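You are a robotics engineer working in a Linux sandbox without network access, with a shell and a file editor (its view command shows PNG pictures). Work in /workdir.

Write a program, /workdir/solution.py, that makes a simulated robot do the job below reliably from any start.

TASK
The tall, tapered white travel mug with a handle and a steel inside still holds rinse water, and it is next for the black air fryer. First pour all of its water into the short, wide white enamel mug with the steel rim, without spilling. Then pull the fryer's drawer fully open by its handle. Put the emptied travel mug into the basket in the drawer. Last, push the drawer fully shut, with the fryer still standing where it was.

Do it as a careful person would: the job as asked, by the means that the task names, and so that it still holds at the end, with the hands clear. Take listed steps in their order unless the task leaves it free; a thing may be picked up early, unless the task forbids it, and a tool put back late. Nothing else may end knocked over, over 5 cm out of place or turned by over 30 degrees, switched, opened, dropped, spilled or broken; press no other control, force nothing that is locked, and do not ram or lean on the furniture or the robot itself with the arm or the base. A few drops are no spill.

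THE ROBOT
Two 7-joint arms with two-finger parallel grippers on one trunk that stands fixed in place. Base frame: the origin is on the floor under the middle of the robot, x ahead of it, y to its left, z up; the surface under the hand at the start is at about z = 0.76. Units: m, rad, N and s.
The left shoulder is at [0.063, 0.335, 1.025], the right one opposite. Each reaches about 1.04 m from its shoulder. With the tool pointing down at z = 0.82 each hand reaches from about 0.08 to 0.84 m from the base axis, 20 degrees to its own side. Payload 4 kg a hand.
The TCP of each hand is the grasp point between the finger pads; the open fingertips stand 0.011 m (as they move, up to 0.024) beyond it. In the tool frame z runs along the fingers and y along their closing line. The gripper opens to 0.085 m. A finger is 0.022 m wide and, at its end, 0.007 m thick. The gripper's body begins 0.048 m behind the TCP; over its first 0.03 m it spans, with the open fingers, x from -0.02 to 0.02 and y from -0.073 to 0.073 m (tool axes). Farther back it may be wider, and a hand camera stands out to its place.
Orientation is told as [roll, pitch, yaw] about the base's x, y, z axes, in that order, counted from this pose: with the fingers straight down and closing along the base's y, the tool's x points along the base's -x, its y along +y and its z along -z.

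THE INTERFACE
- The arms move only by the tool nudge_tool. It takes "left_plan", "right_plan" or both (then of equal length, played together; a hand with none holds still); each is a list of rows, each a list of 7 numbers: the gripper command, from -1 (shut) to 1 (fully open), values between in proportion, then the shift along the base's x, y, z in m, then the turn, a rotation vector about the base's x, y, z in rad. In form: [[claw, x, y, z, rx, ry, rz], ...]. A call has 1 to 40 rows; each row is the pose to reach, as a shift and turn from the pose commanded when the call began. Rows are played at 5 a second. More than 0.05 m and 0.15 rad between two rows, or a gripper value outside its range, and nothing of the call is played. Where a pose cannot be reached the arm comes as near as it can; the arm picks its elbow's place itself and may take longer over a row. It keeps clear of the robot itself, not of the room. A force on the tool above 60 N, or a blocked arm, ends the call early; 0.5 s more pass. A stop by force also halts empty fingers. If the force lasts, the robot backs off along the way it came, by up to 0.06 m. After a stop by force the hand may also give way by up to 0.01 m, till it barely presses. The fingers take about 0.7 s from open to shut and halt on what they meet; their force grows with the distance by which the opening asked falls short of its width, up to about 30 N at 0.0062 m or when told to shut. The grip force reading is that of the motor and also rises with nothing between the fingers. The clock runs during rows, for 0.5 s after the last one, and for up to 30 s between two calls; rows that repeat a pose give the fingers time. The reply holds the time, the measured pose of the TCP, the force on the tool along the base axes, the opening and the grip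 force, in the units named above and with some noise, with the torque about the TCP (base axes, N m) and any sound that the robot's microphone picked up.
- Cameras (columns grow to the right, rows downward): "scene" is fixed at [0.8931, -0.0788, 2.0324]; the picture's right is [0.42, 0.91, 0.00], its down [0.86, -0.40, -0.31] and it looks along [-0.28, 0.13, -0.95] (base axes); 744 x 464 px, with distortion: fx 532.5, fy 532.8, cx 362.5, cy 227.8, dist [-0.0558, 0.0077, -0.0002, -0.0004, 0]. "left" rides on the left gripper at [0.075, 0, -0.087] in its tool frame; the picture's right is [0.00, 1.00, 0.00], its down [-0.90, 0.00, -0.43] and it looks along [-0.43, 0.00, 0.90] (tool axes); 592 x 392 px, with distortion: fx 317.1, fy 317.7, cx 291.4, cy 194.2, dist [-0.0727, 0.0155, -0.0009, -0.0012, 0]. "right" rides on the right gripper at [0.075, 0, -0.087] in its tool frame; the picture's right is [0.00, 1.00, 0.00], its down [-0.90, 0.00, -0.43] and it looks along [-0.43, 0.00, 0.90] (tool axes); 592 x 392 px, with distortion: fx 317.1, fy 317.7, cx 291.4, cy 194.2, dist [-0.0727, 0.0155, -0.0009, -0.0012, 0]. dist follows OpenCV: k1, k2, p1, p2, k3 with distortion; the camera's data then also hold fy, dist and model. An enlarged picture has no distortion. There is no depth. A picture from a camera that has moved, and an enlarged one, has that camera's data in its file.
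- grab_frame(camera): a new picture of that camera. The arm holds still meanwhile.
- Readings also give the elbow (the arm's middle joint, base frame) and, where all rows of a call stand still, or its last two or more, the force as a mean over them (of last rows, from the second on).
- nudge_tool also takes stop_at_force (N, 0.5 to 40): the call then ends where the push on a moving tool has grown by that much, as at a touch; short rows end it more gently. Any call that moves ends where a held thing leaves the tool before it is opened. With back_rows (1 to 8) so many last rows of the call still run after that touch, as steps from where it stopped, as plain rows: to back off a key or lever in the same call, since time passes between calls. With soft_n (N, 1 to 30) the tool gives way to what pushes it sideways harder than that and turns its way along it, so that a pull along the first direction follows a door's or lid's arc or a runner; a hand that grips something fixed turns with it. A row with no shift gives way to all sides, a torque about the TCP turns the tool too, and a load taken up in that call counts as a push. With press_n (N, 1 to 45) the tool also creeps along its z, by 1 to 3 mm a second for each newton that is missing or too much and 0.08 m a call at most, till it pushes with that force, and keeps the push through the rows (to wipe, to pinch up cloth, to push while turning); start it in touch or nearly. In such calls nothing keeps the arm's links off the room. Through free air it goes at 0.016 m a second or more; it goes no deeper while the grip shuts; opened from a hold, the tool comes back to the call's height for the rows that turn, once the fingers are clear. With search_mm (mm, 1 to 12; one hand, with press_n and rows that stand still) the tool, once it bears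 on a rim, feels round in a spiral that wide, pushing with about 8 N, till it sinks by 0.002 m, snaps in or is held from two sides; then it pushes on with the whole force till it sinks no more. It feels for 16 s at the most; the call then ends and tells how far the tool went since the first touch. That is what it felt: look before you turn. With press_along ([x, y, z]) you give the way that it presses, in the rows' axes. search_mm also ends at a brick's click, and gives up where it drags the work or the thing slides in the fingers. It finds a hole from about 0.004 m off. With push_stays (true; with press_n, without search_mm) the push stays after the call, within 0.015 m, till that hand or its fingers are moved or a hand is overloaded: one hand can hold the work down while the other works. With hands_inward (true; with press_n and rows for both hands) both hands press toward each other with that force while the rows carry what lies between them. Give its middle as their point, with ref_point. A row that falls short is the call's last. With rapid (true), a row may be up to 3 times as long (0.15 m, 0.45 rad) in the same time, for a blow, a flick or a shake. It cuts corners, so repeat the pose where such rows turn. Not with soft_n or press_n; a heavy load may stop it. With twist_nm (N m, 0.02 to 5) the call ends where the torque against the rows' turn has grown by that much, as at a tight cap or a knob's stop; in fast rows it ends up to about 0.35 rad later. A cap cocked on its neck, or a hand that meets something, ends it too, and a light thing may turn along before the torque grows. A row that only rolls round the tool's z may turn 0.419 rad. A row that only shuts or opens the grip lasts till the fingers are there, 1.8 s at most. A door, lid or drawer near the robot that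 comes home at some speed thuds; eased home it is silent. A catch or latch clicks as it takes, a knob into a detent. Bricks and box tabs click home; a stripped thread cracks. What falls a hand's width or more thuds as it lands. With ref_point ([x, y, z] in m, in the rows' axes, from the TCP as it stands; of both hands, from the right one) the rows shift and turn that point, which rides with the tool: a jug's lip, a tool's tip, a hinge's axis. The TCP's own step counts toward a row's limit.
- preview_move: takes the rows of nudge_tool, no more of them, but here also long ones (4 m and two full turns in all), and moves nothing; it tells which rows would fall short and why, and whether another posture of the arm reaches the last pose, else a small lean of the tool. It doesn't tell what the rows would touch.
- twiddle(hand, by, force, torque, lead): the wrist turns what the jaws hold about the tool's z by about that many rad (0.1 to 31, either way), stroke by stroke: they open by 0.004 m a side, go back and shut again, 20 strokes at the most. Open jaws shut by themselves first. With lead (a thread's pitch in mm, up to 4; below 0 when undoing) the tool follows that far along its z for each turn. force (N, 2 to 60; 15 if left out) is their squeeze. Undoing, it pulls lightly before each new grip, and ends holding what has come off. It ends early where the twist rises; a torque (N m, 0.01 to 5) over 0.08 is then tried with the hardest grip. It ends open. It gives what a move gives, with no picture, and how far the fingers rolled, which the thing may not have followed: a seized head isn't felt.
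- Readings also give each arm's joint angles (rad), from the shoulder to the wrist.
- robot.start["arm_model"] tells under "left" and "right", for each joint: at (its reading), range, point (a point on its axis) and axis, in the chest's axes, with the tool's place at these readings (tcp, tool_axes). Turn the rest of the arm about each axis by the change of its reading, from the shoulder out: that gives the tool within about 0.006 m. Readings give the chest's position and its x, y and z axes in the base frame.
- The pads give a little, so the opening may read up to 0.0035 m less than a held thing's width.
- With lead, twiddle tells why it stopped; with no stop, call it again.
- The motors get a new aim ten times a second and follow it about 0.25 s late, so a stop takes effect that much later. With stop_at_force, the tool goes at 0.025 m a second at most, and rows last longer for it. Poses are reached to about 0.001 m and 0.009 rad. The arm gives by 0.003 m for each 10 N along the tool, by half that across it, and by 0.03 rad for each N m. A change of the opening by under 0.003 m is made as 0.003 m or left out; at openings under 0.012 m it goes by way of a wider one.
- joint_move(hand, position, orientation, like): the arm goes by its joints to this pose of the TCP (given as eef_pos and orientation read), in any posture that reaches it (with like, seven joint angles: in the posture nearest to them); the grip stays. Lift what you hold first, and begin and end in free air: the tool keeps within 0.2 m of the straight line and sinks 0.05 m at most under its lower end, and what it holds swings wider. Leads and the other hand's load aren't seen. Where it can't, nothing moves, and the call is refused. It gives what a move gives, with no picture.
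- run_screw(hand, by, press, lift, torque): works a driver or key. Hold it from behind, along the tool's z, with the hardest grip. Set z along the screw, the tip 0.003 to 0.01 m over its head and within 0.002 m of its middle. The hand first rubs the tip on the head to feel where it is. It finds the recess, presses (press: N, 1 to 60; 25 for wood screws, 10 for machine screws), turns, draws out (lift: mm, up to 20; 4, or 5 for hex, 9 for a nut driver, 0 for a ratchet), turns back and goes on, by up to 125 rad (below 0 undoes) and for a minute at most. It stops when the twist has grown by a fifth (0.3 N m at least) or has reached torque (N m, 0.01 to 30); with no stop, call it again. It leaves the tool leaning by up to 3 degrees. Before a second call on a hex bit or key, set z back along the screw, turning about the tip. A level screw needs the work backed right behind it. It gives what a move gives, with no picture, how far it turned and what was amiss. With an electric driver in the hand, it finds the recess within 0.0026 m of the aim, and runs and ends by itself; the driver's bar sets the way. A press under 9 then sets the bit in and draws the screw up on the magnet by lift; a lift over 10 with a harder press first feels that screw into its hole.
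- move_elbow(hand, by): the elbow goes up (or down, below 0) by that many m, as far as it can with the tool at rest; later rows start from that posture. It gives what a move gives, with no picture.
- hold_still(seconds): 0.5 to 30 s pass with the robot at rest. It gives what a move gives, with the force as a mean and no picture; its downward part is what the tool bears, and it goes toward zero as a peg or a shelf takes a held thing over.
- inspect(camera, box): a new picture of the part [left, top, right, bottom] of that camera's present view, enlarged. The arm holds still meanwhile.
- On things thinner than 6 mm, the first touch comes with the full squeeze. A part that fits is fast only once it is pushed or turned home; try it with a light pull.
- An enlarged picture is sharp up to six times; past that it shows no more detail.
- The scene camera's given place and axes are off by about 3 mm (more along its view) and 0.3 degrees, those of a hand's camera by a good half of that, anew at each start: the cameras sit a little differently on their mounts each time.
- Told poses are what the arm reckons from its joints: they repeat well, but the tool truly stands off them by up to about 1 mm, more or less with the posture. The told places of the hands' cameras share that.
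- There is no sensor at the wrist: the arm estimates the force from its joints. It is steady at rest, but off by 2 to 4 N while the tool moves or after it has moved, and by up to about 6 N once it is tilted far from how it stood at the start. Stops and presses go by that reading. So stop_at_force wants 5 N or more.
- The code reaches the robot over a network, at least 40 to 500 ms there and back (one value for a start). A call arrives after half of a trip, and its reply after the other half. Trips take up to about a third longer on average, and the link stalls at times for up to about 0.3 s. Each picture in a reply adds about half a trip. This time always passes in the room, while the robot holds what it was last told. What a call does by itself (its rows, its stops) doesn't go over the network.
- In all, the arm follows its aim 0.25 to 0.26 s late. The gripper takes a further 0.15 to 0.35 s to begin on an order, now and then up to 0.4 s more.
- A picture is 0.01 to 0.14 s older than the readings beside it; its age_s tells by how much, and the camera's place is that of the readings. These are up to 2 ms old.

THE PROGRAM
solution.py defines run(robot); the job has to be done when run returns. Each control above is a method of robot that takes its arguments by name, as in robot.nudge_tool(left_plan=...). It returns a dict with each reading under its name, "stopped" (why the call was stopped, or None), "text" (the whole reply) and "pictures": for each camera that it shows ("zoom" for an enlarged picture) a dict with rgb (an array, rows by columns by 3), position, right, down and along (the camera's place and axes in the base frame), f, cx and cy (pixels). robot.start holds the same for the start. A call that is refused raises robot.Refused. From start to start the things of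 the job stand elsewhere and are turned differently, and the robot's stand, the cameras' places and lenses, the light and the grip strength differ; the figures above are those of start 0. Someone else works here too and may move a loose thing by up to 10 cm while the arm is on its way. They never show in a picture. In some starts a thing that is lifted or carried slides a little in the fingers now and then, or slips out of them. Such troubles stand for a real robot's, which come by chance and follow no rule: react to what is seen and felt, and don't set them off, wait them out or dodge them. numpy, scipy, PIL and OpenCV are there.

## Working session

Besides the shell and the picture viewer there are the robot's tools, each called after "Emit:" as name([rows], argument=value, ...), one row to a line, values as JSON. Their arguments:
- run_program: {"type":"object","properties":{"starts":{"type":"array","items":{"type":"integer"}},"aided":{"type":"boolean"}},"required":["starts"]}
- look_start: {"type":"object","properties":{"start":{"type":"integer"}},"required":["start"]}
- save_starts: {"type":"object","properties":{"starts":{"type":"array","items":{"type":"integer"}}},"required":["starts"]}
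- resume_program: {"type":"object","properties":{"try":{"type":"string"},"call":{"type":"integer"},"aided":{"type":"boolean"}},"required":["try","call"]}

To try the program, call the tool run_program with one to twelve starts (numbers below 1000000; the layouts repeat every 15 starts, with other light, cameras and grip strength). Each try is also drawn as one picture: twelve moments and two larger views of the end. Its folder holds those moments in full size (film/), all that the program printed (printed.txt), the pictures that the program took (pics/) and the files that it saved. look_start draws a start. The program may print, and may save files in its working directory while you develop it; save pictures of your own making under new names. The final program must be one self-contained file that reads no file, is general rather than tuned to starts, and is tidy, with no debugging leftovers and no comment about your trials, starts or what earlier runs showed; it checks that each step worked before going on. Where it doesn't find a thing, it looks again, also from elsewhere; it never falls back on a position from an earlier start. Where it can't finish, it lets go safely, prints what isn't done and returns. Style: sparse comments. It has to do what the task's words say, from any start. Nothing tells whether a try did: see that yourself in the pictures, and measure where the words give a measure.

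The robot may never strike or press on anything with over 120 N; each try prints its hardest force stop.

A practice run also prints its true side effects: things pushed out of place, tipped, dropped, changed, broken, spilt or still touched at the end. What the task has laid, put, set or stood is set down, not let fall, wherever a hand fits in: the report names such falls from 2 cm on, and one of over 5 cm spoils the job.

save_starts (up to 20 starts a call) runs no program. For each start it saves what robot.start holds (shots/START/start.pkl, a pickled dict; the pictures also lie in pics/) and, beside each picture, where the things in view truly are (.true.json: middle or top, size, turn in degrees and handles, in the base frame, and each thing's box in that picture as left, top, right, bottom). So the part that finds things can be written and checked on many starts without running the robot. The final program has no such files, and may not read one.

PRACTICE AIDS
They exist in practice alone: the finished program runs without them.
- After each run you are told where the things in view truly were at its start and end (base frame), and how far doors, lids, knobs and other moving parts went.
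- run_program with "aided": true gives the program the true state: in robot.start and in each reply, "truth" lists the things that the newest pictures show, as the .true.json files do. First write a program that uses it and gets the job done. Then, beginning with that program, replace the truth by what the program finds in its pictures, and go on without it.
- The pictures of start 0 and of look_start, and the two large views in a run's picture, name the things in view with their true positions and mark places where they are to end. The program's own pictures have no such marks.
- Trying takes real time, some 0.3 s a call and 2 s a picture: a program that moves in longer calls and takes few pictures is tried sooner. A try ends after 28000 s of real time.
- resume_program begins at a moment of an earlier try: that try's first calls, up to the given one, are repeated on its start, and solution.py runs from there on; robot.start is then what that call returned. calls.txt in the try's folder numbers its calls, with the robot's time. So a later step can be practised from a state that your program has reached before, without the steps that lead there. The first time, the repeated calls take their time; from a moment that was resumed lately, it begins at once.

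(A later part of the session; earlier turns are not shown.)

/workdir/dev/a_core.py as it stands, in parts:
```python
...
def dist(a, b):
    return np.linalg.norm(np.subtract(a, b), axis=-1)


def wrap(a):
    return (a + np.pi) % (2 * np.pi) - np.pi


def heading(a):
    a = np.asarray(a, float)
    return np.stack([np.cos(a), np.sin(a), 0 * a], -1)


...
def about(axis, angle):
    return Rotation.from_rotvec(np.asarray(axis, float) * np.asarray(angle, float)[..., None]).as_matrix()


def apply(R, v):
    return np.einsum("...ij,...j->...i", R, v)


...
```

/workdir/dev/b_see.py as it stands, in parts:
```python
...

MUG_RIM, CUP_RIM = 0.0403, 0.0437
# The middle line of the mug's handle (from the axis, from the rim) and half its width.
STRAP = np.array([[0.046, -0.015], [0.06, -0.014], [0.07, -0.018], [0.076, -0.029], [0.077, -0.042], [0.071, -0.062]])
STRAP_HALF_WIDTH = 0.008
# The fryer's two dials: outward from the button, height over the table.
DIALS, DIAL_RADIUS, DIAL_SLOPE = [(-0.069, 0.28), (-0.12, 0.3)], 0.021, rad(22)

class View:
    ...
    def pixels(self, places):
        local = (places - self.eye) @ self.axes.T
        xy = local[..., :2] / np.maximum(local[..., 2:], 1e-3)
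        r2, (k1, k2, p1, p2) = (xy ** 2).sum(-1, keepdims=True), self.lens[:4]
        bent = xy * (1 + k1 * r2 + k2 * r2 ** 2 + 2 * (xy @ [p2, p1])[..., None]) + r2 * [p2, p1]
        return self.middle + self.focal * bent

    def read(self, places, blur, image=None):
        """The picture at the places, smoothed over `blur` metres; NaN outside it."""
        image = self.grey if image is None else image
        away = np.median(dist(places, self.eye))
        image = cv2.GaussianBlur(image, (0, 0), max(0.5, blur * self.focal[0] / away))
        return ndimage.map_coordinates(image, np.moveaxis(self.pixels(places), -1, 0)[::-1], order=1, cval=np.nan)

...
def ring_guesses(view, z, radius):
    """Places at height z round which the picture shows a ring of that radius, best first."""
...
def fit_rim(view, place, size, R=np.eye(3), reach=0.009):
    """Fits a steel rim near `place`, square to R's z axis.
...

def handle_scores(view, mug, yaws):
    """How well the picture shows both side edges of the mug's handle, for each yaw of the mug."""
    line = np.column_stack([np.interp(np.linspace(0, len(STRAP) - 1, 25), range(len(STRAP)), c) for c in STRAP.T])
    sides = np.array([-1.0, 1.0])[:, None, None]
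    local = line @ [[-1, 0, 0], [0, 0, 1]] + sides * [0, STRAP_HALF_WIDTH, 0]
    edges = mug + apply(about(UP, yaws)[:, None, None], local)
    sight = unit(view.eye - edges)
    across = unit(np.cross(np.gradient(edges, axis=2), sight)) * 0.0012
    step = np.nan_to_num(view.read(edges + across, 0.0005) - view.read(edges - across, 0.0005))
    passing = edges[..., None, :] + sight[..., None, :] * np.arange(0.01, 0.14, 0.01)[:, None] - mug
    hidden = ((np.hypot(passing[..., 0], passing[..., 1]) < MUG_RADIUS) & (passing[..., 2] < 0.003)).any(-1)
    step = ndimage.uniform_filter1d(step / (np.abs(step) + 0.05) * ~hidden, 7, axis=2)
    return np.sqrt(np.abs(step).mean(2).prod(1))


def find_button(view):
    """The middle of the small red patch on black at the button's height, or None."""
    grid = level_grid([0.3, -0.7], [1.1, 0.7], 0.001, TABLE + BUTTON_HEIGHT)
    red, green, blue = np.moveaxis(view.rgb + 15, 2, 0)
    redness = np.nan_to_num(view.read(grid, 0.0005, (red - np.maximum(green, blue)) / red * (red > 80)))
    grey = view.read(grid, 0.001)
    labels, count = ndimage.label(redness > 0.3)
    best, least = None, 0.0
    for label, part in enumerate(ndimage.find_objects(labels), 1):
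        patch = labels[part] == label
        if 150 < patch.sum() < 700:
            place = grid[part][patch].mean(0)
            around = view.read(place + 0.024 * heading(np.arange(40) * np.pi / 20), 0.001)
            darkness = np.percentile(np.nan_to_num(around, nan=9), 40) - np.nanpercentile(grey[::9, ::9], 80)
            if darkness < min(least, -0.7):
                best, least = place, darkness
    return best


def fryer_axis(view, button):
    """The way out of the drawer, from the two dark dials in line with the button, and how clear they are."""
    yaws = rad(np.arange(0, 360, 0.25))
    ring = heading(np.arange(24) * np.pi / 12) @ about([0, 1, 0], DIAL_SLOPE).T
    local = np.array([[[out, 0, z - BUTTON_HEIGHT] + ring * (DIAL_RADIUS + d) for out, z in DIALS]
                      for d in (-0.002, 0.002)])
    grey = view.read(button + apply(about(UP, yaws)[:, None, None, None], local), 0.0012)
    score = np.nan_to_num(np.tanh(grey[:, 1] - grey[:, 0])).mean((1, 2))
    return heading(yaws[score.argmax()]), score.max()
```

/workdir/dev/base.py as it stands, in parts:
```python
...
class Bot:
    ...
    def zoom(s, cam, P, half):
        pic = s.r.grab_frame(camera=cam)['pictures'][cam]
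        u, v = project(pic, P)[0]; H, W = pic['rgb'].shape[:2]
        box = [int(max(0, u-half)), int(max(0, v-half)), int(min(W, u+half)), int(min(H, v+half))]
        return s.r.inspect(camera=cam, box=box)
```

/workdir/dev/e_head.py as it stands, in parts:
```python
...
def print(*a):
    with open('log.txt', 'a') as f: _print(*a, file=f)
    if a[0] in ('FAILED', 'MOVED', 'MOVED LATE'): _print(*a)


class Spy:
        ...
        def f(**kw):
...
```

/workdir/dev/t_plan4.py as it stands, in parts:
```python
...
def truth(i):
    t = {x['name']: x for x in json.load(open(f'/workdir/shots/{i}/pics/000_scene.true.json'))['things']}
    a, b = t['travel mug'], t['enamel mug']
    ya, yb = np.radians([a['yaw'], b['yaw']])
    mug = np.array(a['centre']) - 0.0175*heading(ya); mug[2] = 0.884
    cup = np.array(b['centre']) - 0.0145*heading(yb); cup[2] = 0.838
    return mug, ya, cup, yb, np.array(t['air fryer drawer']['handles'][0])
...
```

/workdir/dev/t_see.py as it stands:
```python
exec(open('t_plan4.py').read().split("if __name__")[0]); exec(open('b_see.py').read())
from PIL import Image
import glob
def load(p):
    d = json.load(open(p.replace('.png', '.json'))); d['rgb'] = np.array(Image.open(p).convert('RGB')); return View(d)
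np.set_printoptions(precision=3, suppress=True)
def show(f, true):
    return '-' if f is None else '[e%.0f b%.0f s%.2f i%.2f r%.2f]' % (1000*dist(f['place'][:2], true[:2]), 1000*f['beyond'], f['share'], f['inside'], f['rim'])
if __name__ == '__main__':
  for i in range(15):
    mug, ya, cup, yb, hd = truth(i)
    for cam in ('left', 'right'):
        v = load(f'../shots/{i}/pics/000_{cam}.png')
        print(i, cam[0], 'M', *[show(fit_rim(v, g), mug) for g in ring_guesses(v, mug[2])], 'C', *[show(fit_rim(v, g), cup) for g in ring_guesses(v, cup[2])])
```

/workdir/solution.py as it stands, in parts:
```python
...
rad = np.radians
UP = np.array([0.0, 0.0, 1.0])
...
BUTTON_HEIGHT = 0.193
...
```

View /tmp/a.png

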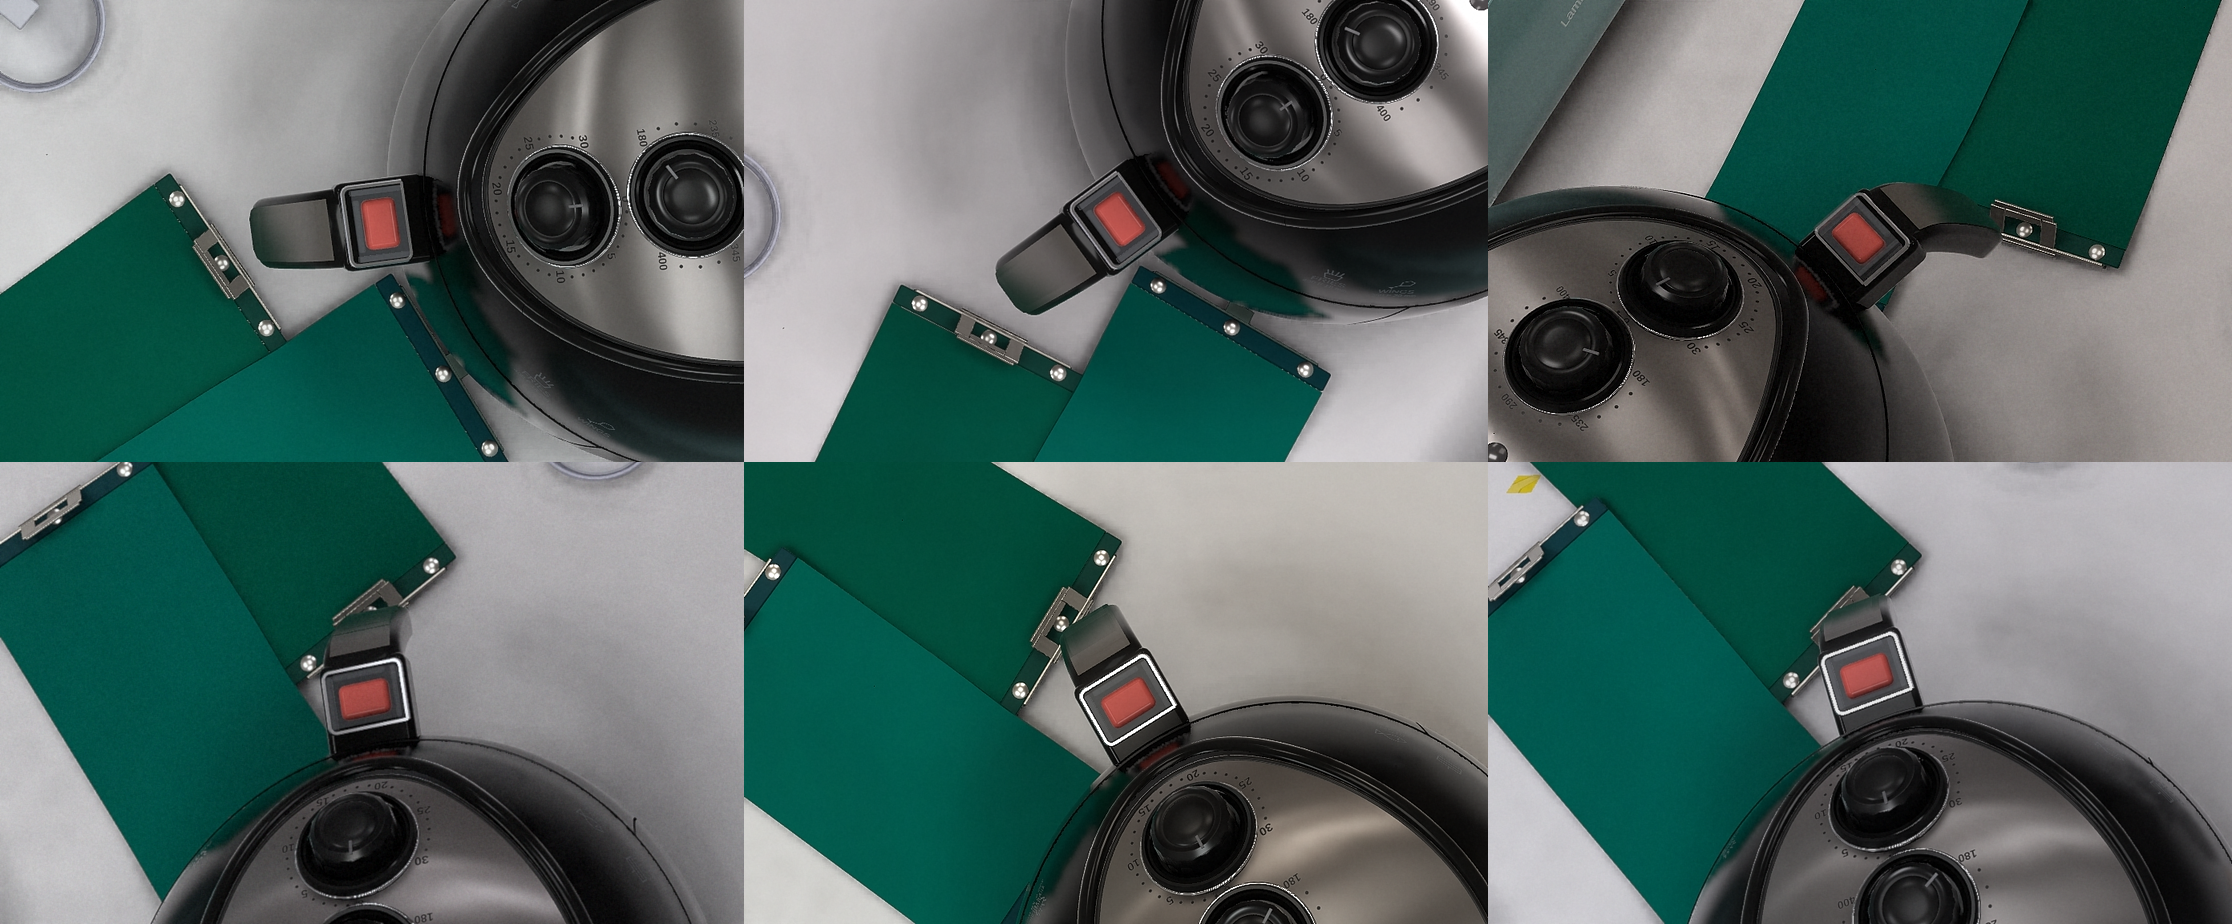

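```bash
cd /workdir/dev; cat > t_dial.py <<'E'
exec(open('t_see.py').read().split("if __name__ == '__main__':\n  for i")[0])
from scipy.optimize import minimize
V=[]
for i in range(15):
    v=load(f'../shots/{i}/pics/000_scene.png'); V.append((v,find_button(v),cv2.GaussianBlur(v.grey,(0,0),.6)))
for i in range(1,13):
    v=load(f'../runs/012_start{i}/pics/007_zoom.png'); V.append((v,find_button(v),cv2.GaussianBlur(v.grey,(0,0),3)))
Y=rad(-113.4)
def sc(p):
    o,z,sl,r=p; ring=heading(np.arange(36)*np.pi/18)@about([0,1,0],sl*10).T; t=[]
    for v,b,g in V:
        P=np.array([b+([o,0,z-BUTTON_HEIGHT]+ring*(r+d))@about(UP,Y).T for d in (-.002,.002)])
        x=ndimage.map_coordinates(g,np.moveaxis(v.pixels(P),-1,0)[::-1],order=1,cval=np.nan)
        t.append(np.nan_to_num(np.tanh(x[1]-x[0])).mean())
    return -np.mean(t)
for p0 in ([-.069,.28,.038,.021],[-.069,.28,.05,.024],[-.12,.3,.038,.021],[-.12,.3,.02,.024]):
    r=minimize(sc,p0,method='Nelder-Mead',options=dict(initial_simplex=np.vstack([p0,p0+.004*np.eye(4)]),xatol=1e-4,fatol=1e-4)); print(np.round(r.x,4).tolist(),np.degrees(r.x[2]*10),r.fun)
E
python3 t_dial.py
```

```text
[-0.0695, 0.2809, 0.0517, 0.024] 29.648752075290002 -0.649165689945221
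[-0.0695, 0.2808, 0.0519, 0.024] 29.72129989960295 -0.6491489410400391
[-0.1193, 0.3053, 0.0319, 0.0242] 18.293381865727437 -0.5601489543914795
[-0.1196, 0.3046, 0.0223, 0.0241] 12.753795457228662 -0.562234103679657
```

```bash
cd /workdir/dev; python3 - <<'E'
s=open('b_see.py').read()
s=s.replace("MUG_RIM, CUP_RIM = 0.0403, 0.0437","MUG_RIM, CUP_RIM = 0.0417, 0.043")
s=s.replace("""# The fryer's two dials: outward from the button, height over the table.
DIALS, DIAL_RADIUS, DIAL_SLOPE = [(-0.069, 0.28), (-0.12, 0.3)], 0.021, rad(22)""","""# The fryer's two dials: outward from the button, height over the table, slope.
DIALS, DIAL_RADIUS = [(-0.0695, 0.281, rad(30)), (-0.1195, 0.305, rad(15))], 0.024""")
s=s.replace("""    ring = heading(np.arange(24) * np.pi / 12) @ about([0, 1, 0], DIAL_SLOPE).T
    local = np.array([[[out, 0, z - BUTTON_HEIGHT] + ring * (DIAL_RADIUS + d) for out, z in DIALS]
                      for d in (-0.002, 0.002)])""","""    ring = heading(np.arange(36) * np.pi / 18)
    local = np.array([[[out, 0, z - BUTTON_HEIGHT] + (DIAL_RADIUS + d) * ring @ about([0, 1, 0], slope).T
                       for out, z, slope in DIALS] for d in (-0.002, 0.002)])""")
s=s.replace("""    step = np.nan_to_num(view.read(edges + across, 0.0005) - view.read(edges - across, 0.0005))
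""","""    step = np.nan_to_num(view.read(edges + across, 0.0005) - view.read(edges - across, 0.0005))
    middle = view.read(edges.mean(1, keepdims=True) + (edges - edges.mean(1, keepdims=True)) * 0.7, 0.0005)
    white = np.clip(np.nan_to_num(middle).min(1, keepdims=True) - np.percentile(view.grey, 90) + 0.8, 0, 0.3) / 0.3
""").replace("* ~hidden, 7","* white * ~hidden, 7")
open('b_see.py','w').write(s)
E
python3 t_see2.py
```

```text
0 M[e6 b-14 s0.95 i-0.58 r0.41] h-2 0.39/0.19 M[e0 b-0 s0.91 i-0.55 r0.43] h0 0.26/0.13 C[e6 b2 s0.98 i-0.24 r-0.47] C[e8 b-3 s0.87 i-0.33 r-0.13]
1 M[e6 b-14 s1.00 i-0.52 r0.39] h-1 0.43/0.19 M[e3 b2 s0.98 i-0.69 r0.51] h1 0.25/0.16 C[e6 b4 s1.00 i-0.13 r-0.50] C[e4 b-1 s0.97 i-0.18 r-0.42]
2 M[e9 b-16 s0.97 i-0.54 r0.45] h1 0.36/0.20 M[e3 b5 s0.95 i-0.58 r0.53] h-1 0.34/0.28 C[e9 b5 s0.99 i-0.13 r-0.46] C[e5 b-3 s0.93 i-0.24 r-0.29]
3 M[e2 b-8 s0.99 i-0.31 r0.32] h-12 0.25/0.19 M[e2 b-4 s0.97 i-0.71 r0.55] h0 0.35/0.26 C[e3 b-0 s1.00 i-0.24 r-0.36] C[e2 b1 s0.92 i-0.17 r-0.18]
4 M[e9 b-8 s1.00 i-0.61 r0.52] h2 0.38/0.20 M[e3 b0 s0.94 i-0.57 r0.44] h-178 0.33/0.28 C[e8 b8 s1.00 i-0.24 r-0.30] C[e2 b3 s0.97 i-0.14 r-0.38]
5 M[e7 b9 s1.00 i-0.64 r0.49] h-1 0.37/0.23 M[e3 b-3 s0.98 i-0.67 r0.53] h1 0.38/0.13 C[e6 b-2 s0.98 i-0.29 r-0.28] C[e2 b0 s0.94 i-0.33 r-0.21]
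6 M[e1 b-13 s1.00 i-0.61 r0.55] h-1 0.44/0.26 C[e1 b5 s0.97 i-0.18 r-0.31]
7 M[e7 b-10 s0.93 i-0.58 r0.45] h-1 0.35/0.22 M[e3 b-1 s1.00 i-0.56 r0.48] h-1 0.32/0.23 C[e6 b-0 s0.98 i-0.30 r-0.31] C[e2 b5 s0.85 i-0.15 r-0.19]
8 M[e6 b-12 s1.00 i-0.56 r0.47] h0 0.54/0.26 M[e1 b2 s0.95 i-0.76 r0.62] h36 0.20/0.20 C[e7 b2 s0.98 i-0.28 r-0.31] C[e2 b-6 s0.87 i-0.29 r-0.22]
9 M[e4 b-9 s1.00 i-0.30 r0.34] h-0 0.39/0.22 M[e1 b1 s1.00 i-0.39 r0.35] h-0 0.32/0.24 C[e4 b8 s0.98 i-0.33 r-0.16] C[e10 b-15 s0.97 i-0.44 r0.07]
10 M[e8 b-2 s1.00 i-0.50 r0.48] h1 0.35/0.17 M[e1 b-2 s0.98 i-0.63 r0.49] h107 0.31/0.24 C[e4 b10 s0.98 i-0.20 r-0.32] C[e3 b-7 s0.87 i-0.22 r-0.18]
11 M[e9 b-12 s1.00 i0.09 r0.49] h1 0.50/0.28 M[e5 b-8 s0.91 i-0.37 r0.56] h-1 0.45/0.30 C[e9 b1 s0.95 i-0.27 r-0.29] C[e2 b6 s0.81 i0.05 r-0.45]
12 M[e6 b3 s0.94 i-0.42 r0.41] h0 0.34/0.19 M[e3 b0 s1.00 i-0.52 r0.48] h0 0.34/0.16 C[e7 b7 s0.93 i-0.37 r-0.03] C[e1 b-1 s0.88 i-0.32 r-0.08]
0 [-2.  4.] ax -0.9 0.76 [-4.  1.] [-7. -5.] zoom [-1.  4.] ax -0.4 0.66
1 [-2.  5.] ax -0.6 0.68 [-6.  1.] [2. 1.] zoom [-1.  5.] ax -0.6 0.67
2 [-3.  6.] ax -0.9 0.69 [-10.  -3.] [-6. -2.] zoom [-2.  6.] ax -1.1 0.64
3 [4. 2.] ax 0.4 0.72 [-1. -0.] [-6. -5.] zoom [3. 3.] ax 0.4 0.67
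4 [6. 4.] ax -0.4 0.68 [ 0. -2.] [ 1. -0.] zoom [6. 4.] ax -0.6 0.68
5 [ 6. -3.] ax 0.2 0.64 [ 1. -1.] [5. 3.] zoom [ 6. -2.] ax 0.2 0.42
6 [1. 1.] ax 0.2 0.75 [-10.  -1.] - zoom [1. 1.] ax 0.4 0.33
7 [ 6. -4.] ax -0.1 0.73 [5. 3.] [ 3. -3.] zoom [ 6. -3.] ax 0.2 0.59
8 [1. 4.] ax -0.6 0.73 [-8.  0.] [-3. -1.] zoom [1. 6.] ax -0.4 0.48
9 [-1.  2.] ax -0.4 0.76 [-9.  1.] [-4. -2.] zoom [-1.  2.] ax -0.6 0.64
10 [-5. -6.] ax -0.4 0.65 [ 2. -3.] [-5.  1.] zoom [-5. -5.] ax -0.4 0.54
11 [-6. -9.] ax -0.6 0.66 [-2. -3.] [-4. -6.] zoom [-6. -7.] ax -0.4 0.48
12 [ 3. -4.] ax 0.2 0.63 [0. 2.] - zoom [ 4. -5.] ax 0.2 0.40
13 [-4. -3.] ax -0.1 0.65 [ 2. -4.] [ 7. -0.]
14 [-5.  1.] ax -0.4 0.72 [ 1. -1.] [-7. -5.]
```

```bash
cd /workdir/dev; cat > t_ov.py <<'E'
exec(open('t_see.py').read().split("if __name__ == '__main__':\n  for i")[0])
tiles=[]
for i,k in [(3,0),(4,0),(5,0),(8,0),(10,0),(11,0),(3,4),(4,4),(5,4),(8,4),(10,4),(11,4)]:
    mug, ya, cup, yb, hd = truth(i)
    z = sorted(glob.glob(f'../runs/012_start{i}/pics/*zoom.png')); v=load(z[k]); f=fit_rim(v,ring_guesses(v,mug[2],MUG_RIM)[0],MUG_RIM)
    line=STRAP; sides = np.array([-1.0, 1.0])[:, None, None]
    local = line @ [[-1, 0, 0], [0, 0, 1]] + sides * [0, STRAP_HALF_WIDTH, 0]
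    P=v.pixels(f['place']+local@about(UP,ya+np.pi).T).reshape(-1,2)
    c=P.mean(0); h=0.04*v.focal[0]/dist(v.eye,mug); s=180/h
    M=np.array([[s,0,180-s*c[0]],[0,s,180-s*c[1]]]); im=cv2.warpAffine(v.rgb,M,(360,360),flags=cv2.INTER_CUBIC)
    lo,hi=np.percentile(im,[15,99]); im=np.clip((im-lo)/(hi-lo)*255,0,255).astype(np.uint8).copy()
    for p in P: cv2.circle(im,tuple((M@[*p,1]).round().astype(int).tolist()),2,(255,0,0),-1)
    tiles.append(im)
Image.fromarray(np.vstack([np.hstack(tiles[:6]),np.hstack(tiles[6:])])).save('/tmp/a.png')
E
python3 t_ov.py
```

```text
(no output)
```

View /tmp/a.png

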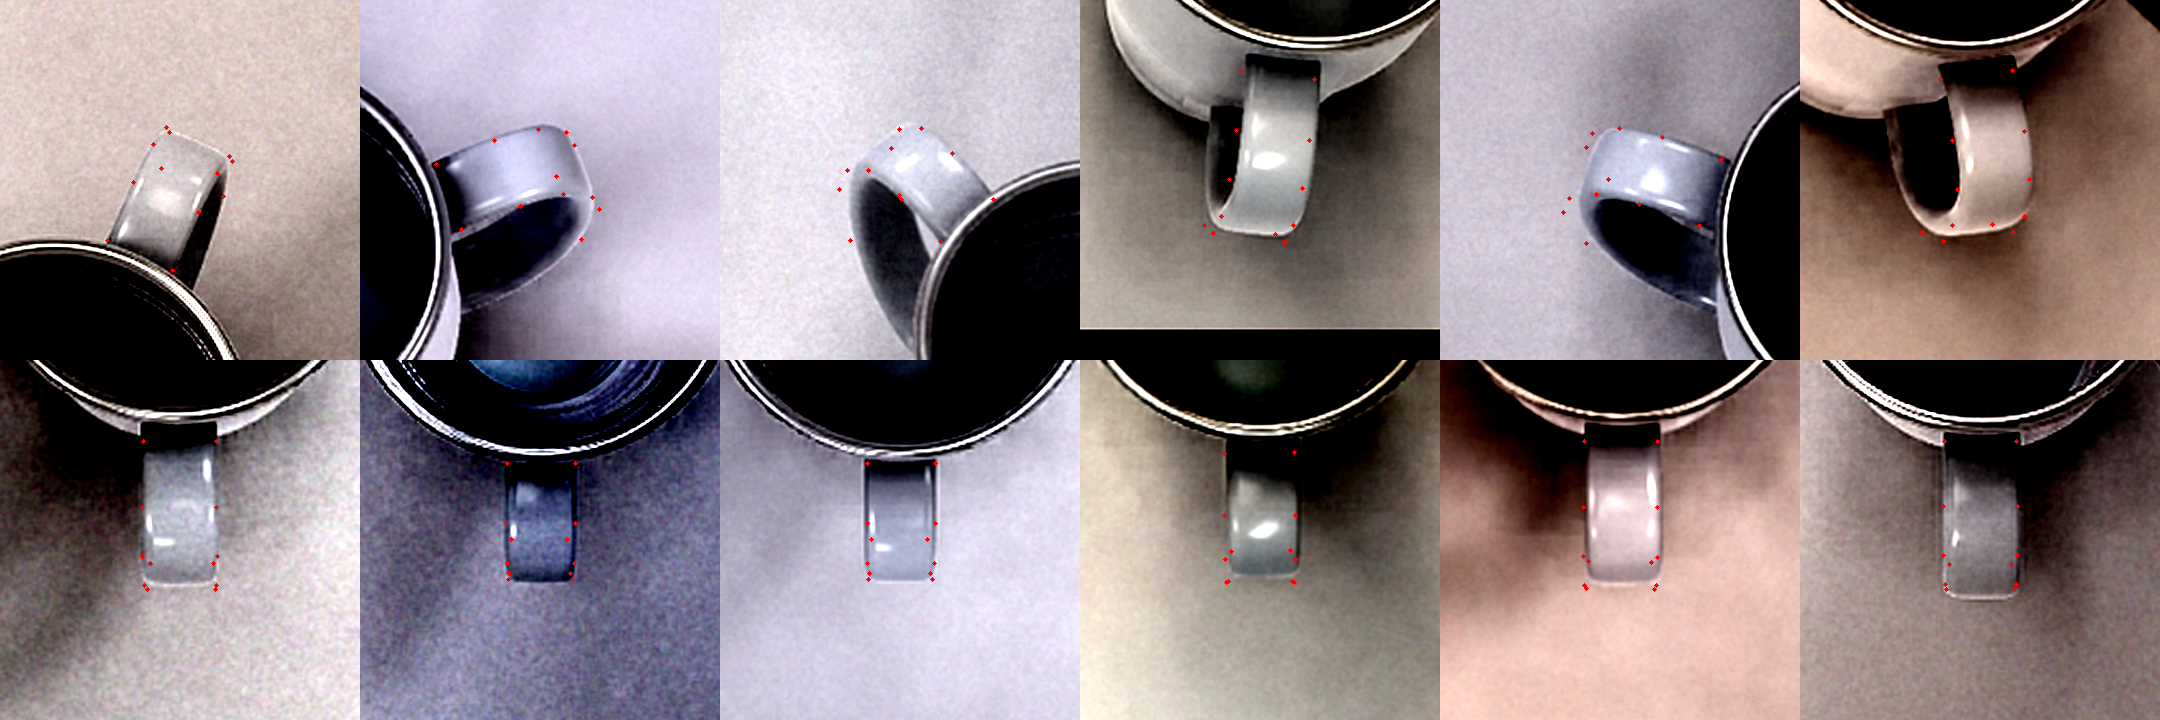

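```bash
cd /workdir/dev; python3 - <<'E'
s=open('b_see.py').read()
a=s.index("def handle_scores"); b=s.index("def find_button")
s=s[:a]+'''def handle_scores(view, mug, yaws):
    """How well the picture shows a white strap with two straight edges, for each yaw of the mug."""
    out = np.arange(0.047, 0.0725, 0.001)
    across = STRAP_HALF_WIDTH + np.arange(-0.0024, 0.002, 0.0004)
    x, side, y = np.meshgrid(out, [-1, 1], across)
    local = np.stack([-x, side * y, np.interp(x, *STRAP_TOP)], -1)
    grey = view.read(mug + apply(about(UP, yaws)[:, None, None, None], local), 0.0003)
    lengthwise, crosswise = np.nan_to_num(np.gradient(grey, 1, 0.4, axis=(2, 3)))
    steady = ndimage.uniform_filter1d(crosswise, 9, axis=2) ** 2
    busy = ndimage.uniform_filter(crosswise ** 2 + 3 * lengthwise ** 2, (1, 1, 9, 3))
    edges = (steady / (np.maximum(busy, steady) + 0.02 ** 2)).max(3)
    white = np.nan_to_num(grey[..., :1]).min(1) - np.percentile(view.grey, 90) + 0.8
    return (edges * np.clip(white / 0.3, 0, 1).transpose(0, 2, 1)).mean(2).min(1)


'''+s[b:]
a=s.index("# The middle line"); b=s.index("STRAP_HALF_WIDTH =")
s=s[:a]+'''# The top of the mug's handle: distances from the axis, heights from the rim.
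STRAP_TOP = [0.046, 0.06, 0.068, 0.073], [-0.015, -0.014, -0.017, -0.023]
'''+s[b:]
open('b_see.py','w').write(s)
E
cat > t_h.py <<'E'
exec(open('t_see.py').read().split("if __name__ == '__main__':\n  for i")[0])
yaws = rad(np.arange(0, 360, 1.))
for i in range(13):
    mug, ya, cup, yb, hd = truth(i)
    d = f'../runs/012_start{i}' if i else '../runs/011_start0'
    z = sorted(glob.glob(d + '/pics/*zoom.png')); line=[]
    for p in [z[0]]+z[4:5]+[d+'/pics/000_left.png',d+'/pics/000_right.png']:
        v=load(p); g=[x for x in ring_guesses(v,mug[2],MUG_RIM) if dist(x,mug)<.02]
        f=fit_rim(v,g[0],MUG_RIM) if g else None
        if not f: line.append('-'); continue
        sc=handle_scores(v,f['place'],yaws); j=sc.argmax()
        line.append('h%.0f %.2f/%.2f' % (np.degrees(wrap(yaws[j] - ya - np.pi)), sc[j], sc[np.abs(wrap(yaws - yaws[j])) > 0.4].max()))
    print(i,' | '.join(line))
E
time python3 t_h.py
```

```text
0 h0 0.68/0.12 | h0 0.81/0.18 | h0 0.50/0.15 | h-3 0.44/0.13
1 h-3 0.82/0.14 | h0 0.67/0.11 | h1 0.40/0.11 | h-2 0.77/0.14
2 h1 0.92/0.14 | h-2 0.87/0.24 | h-1 0.33/0.12 | h1 0.42/0.16
3 h0 0.92/0.22 | h-1 0.70/0.21 | h2 0.28/0.19 | h1 0.56/0.33
4 h0 0.89/0.14 | h0 0.93/0.29 | h-2 0.63/0.24 | h0 0.38/0.08
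5 h-1 0.78/0.17 | h-1 0.96/0.13 | h1 0.67/0.11 | h0 0.58/0.09
6 h-2 0.78/0.30 | h-3 0.51/0.21 | h-2 0.15/0.12
7 h-1 0.85/0.12 | h0 0.82/0.15 | h-2 0.23/0.16 | h0 0.52/0.07
8 h2 0.90/0.16 | h0 0.79/0.13 | h0 0.25/0.08 | h3 0.28/0.14
9 h-0 0.85/0.19 | h-0 0.77/0.17 | h-1 0.64/0.28 | -
10 h-2 0.92/0.13 | h0 0.80/0.09 | h2 0.39/0.23 | h3 0.50/0.17
11 h1 0.81/0.15 | h0 0.81/0.44 | h-1 0.52/0.12 | h-172 0.30/0.22
12 h0 0.91/0.22 | h0 0.87/0.14 | h-2 0.66/0.15 | h-1 0.31/0.10
real	0m7.343s
user	0m6.617s
sys	0m0.806s
```

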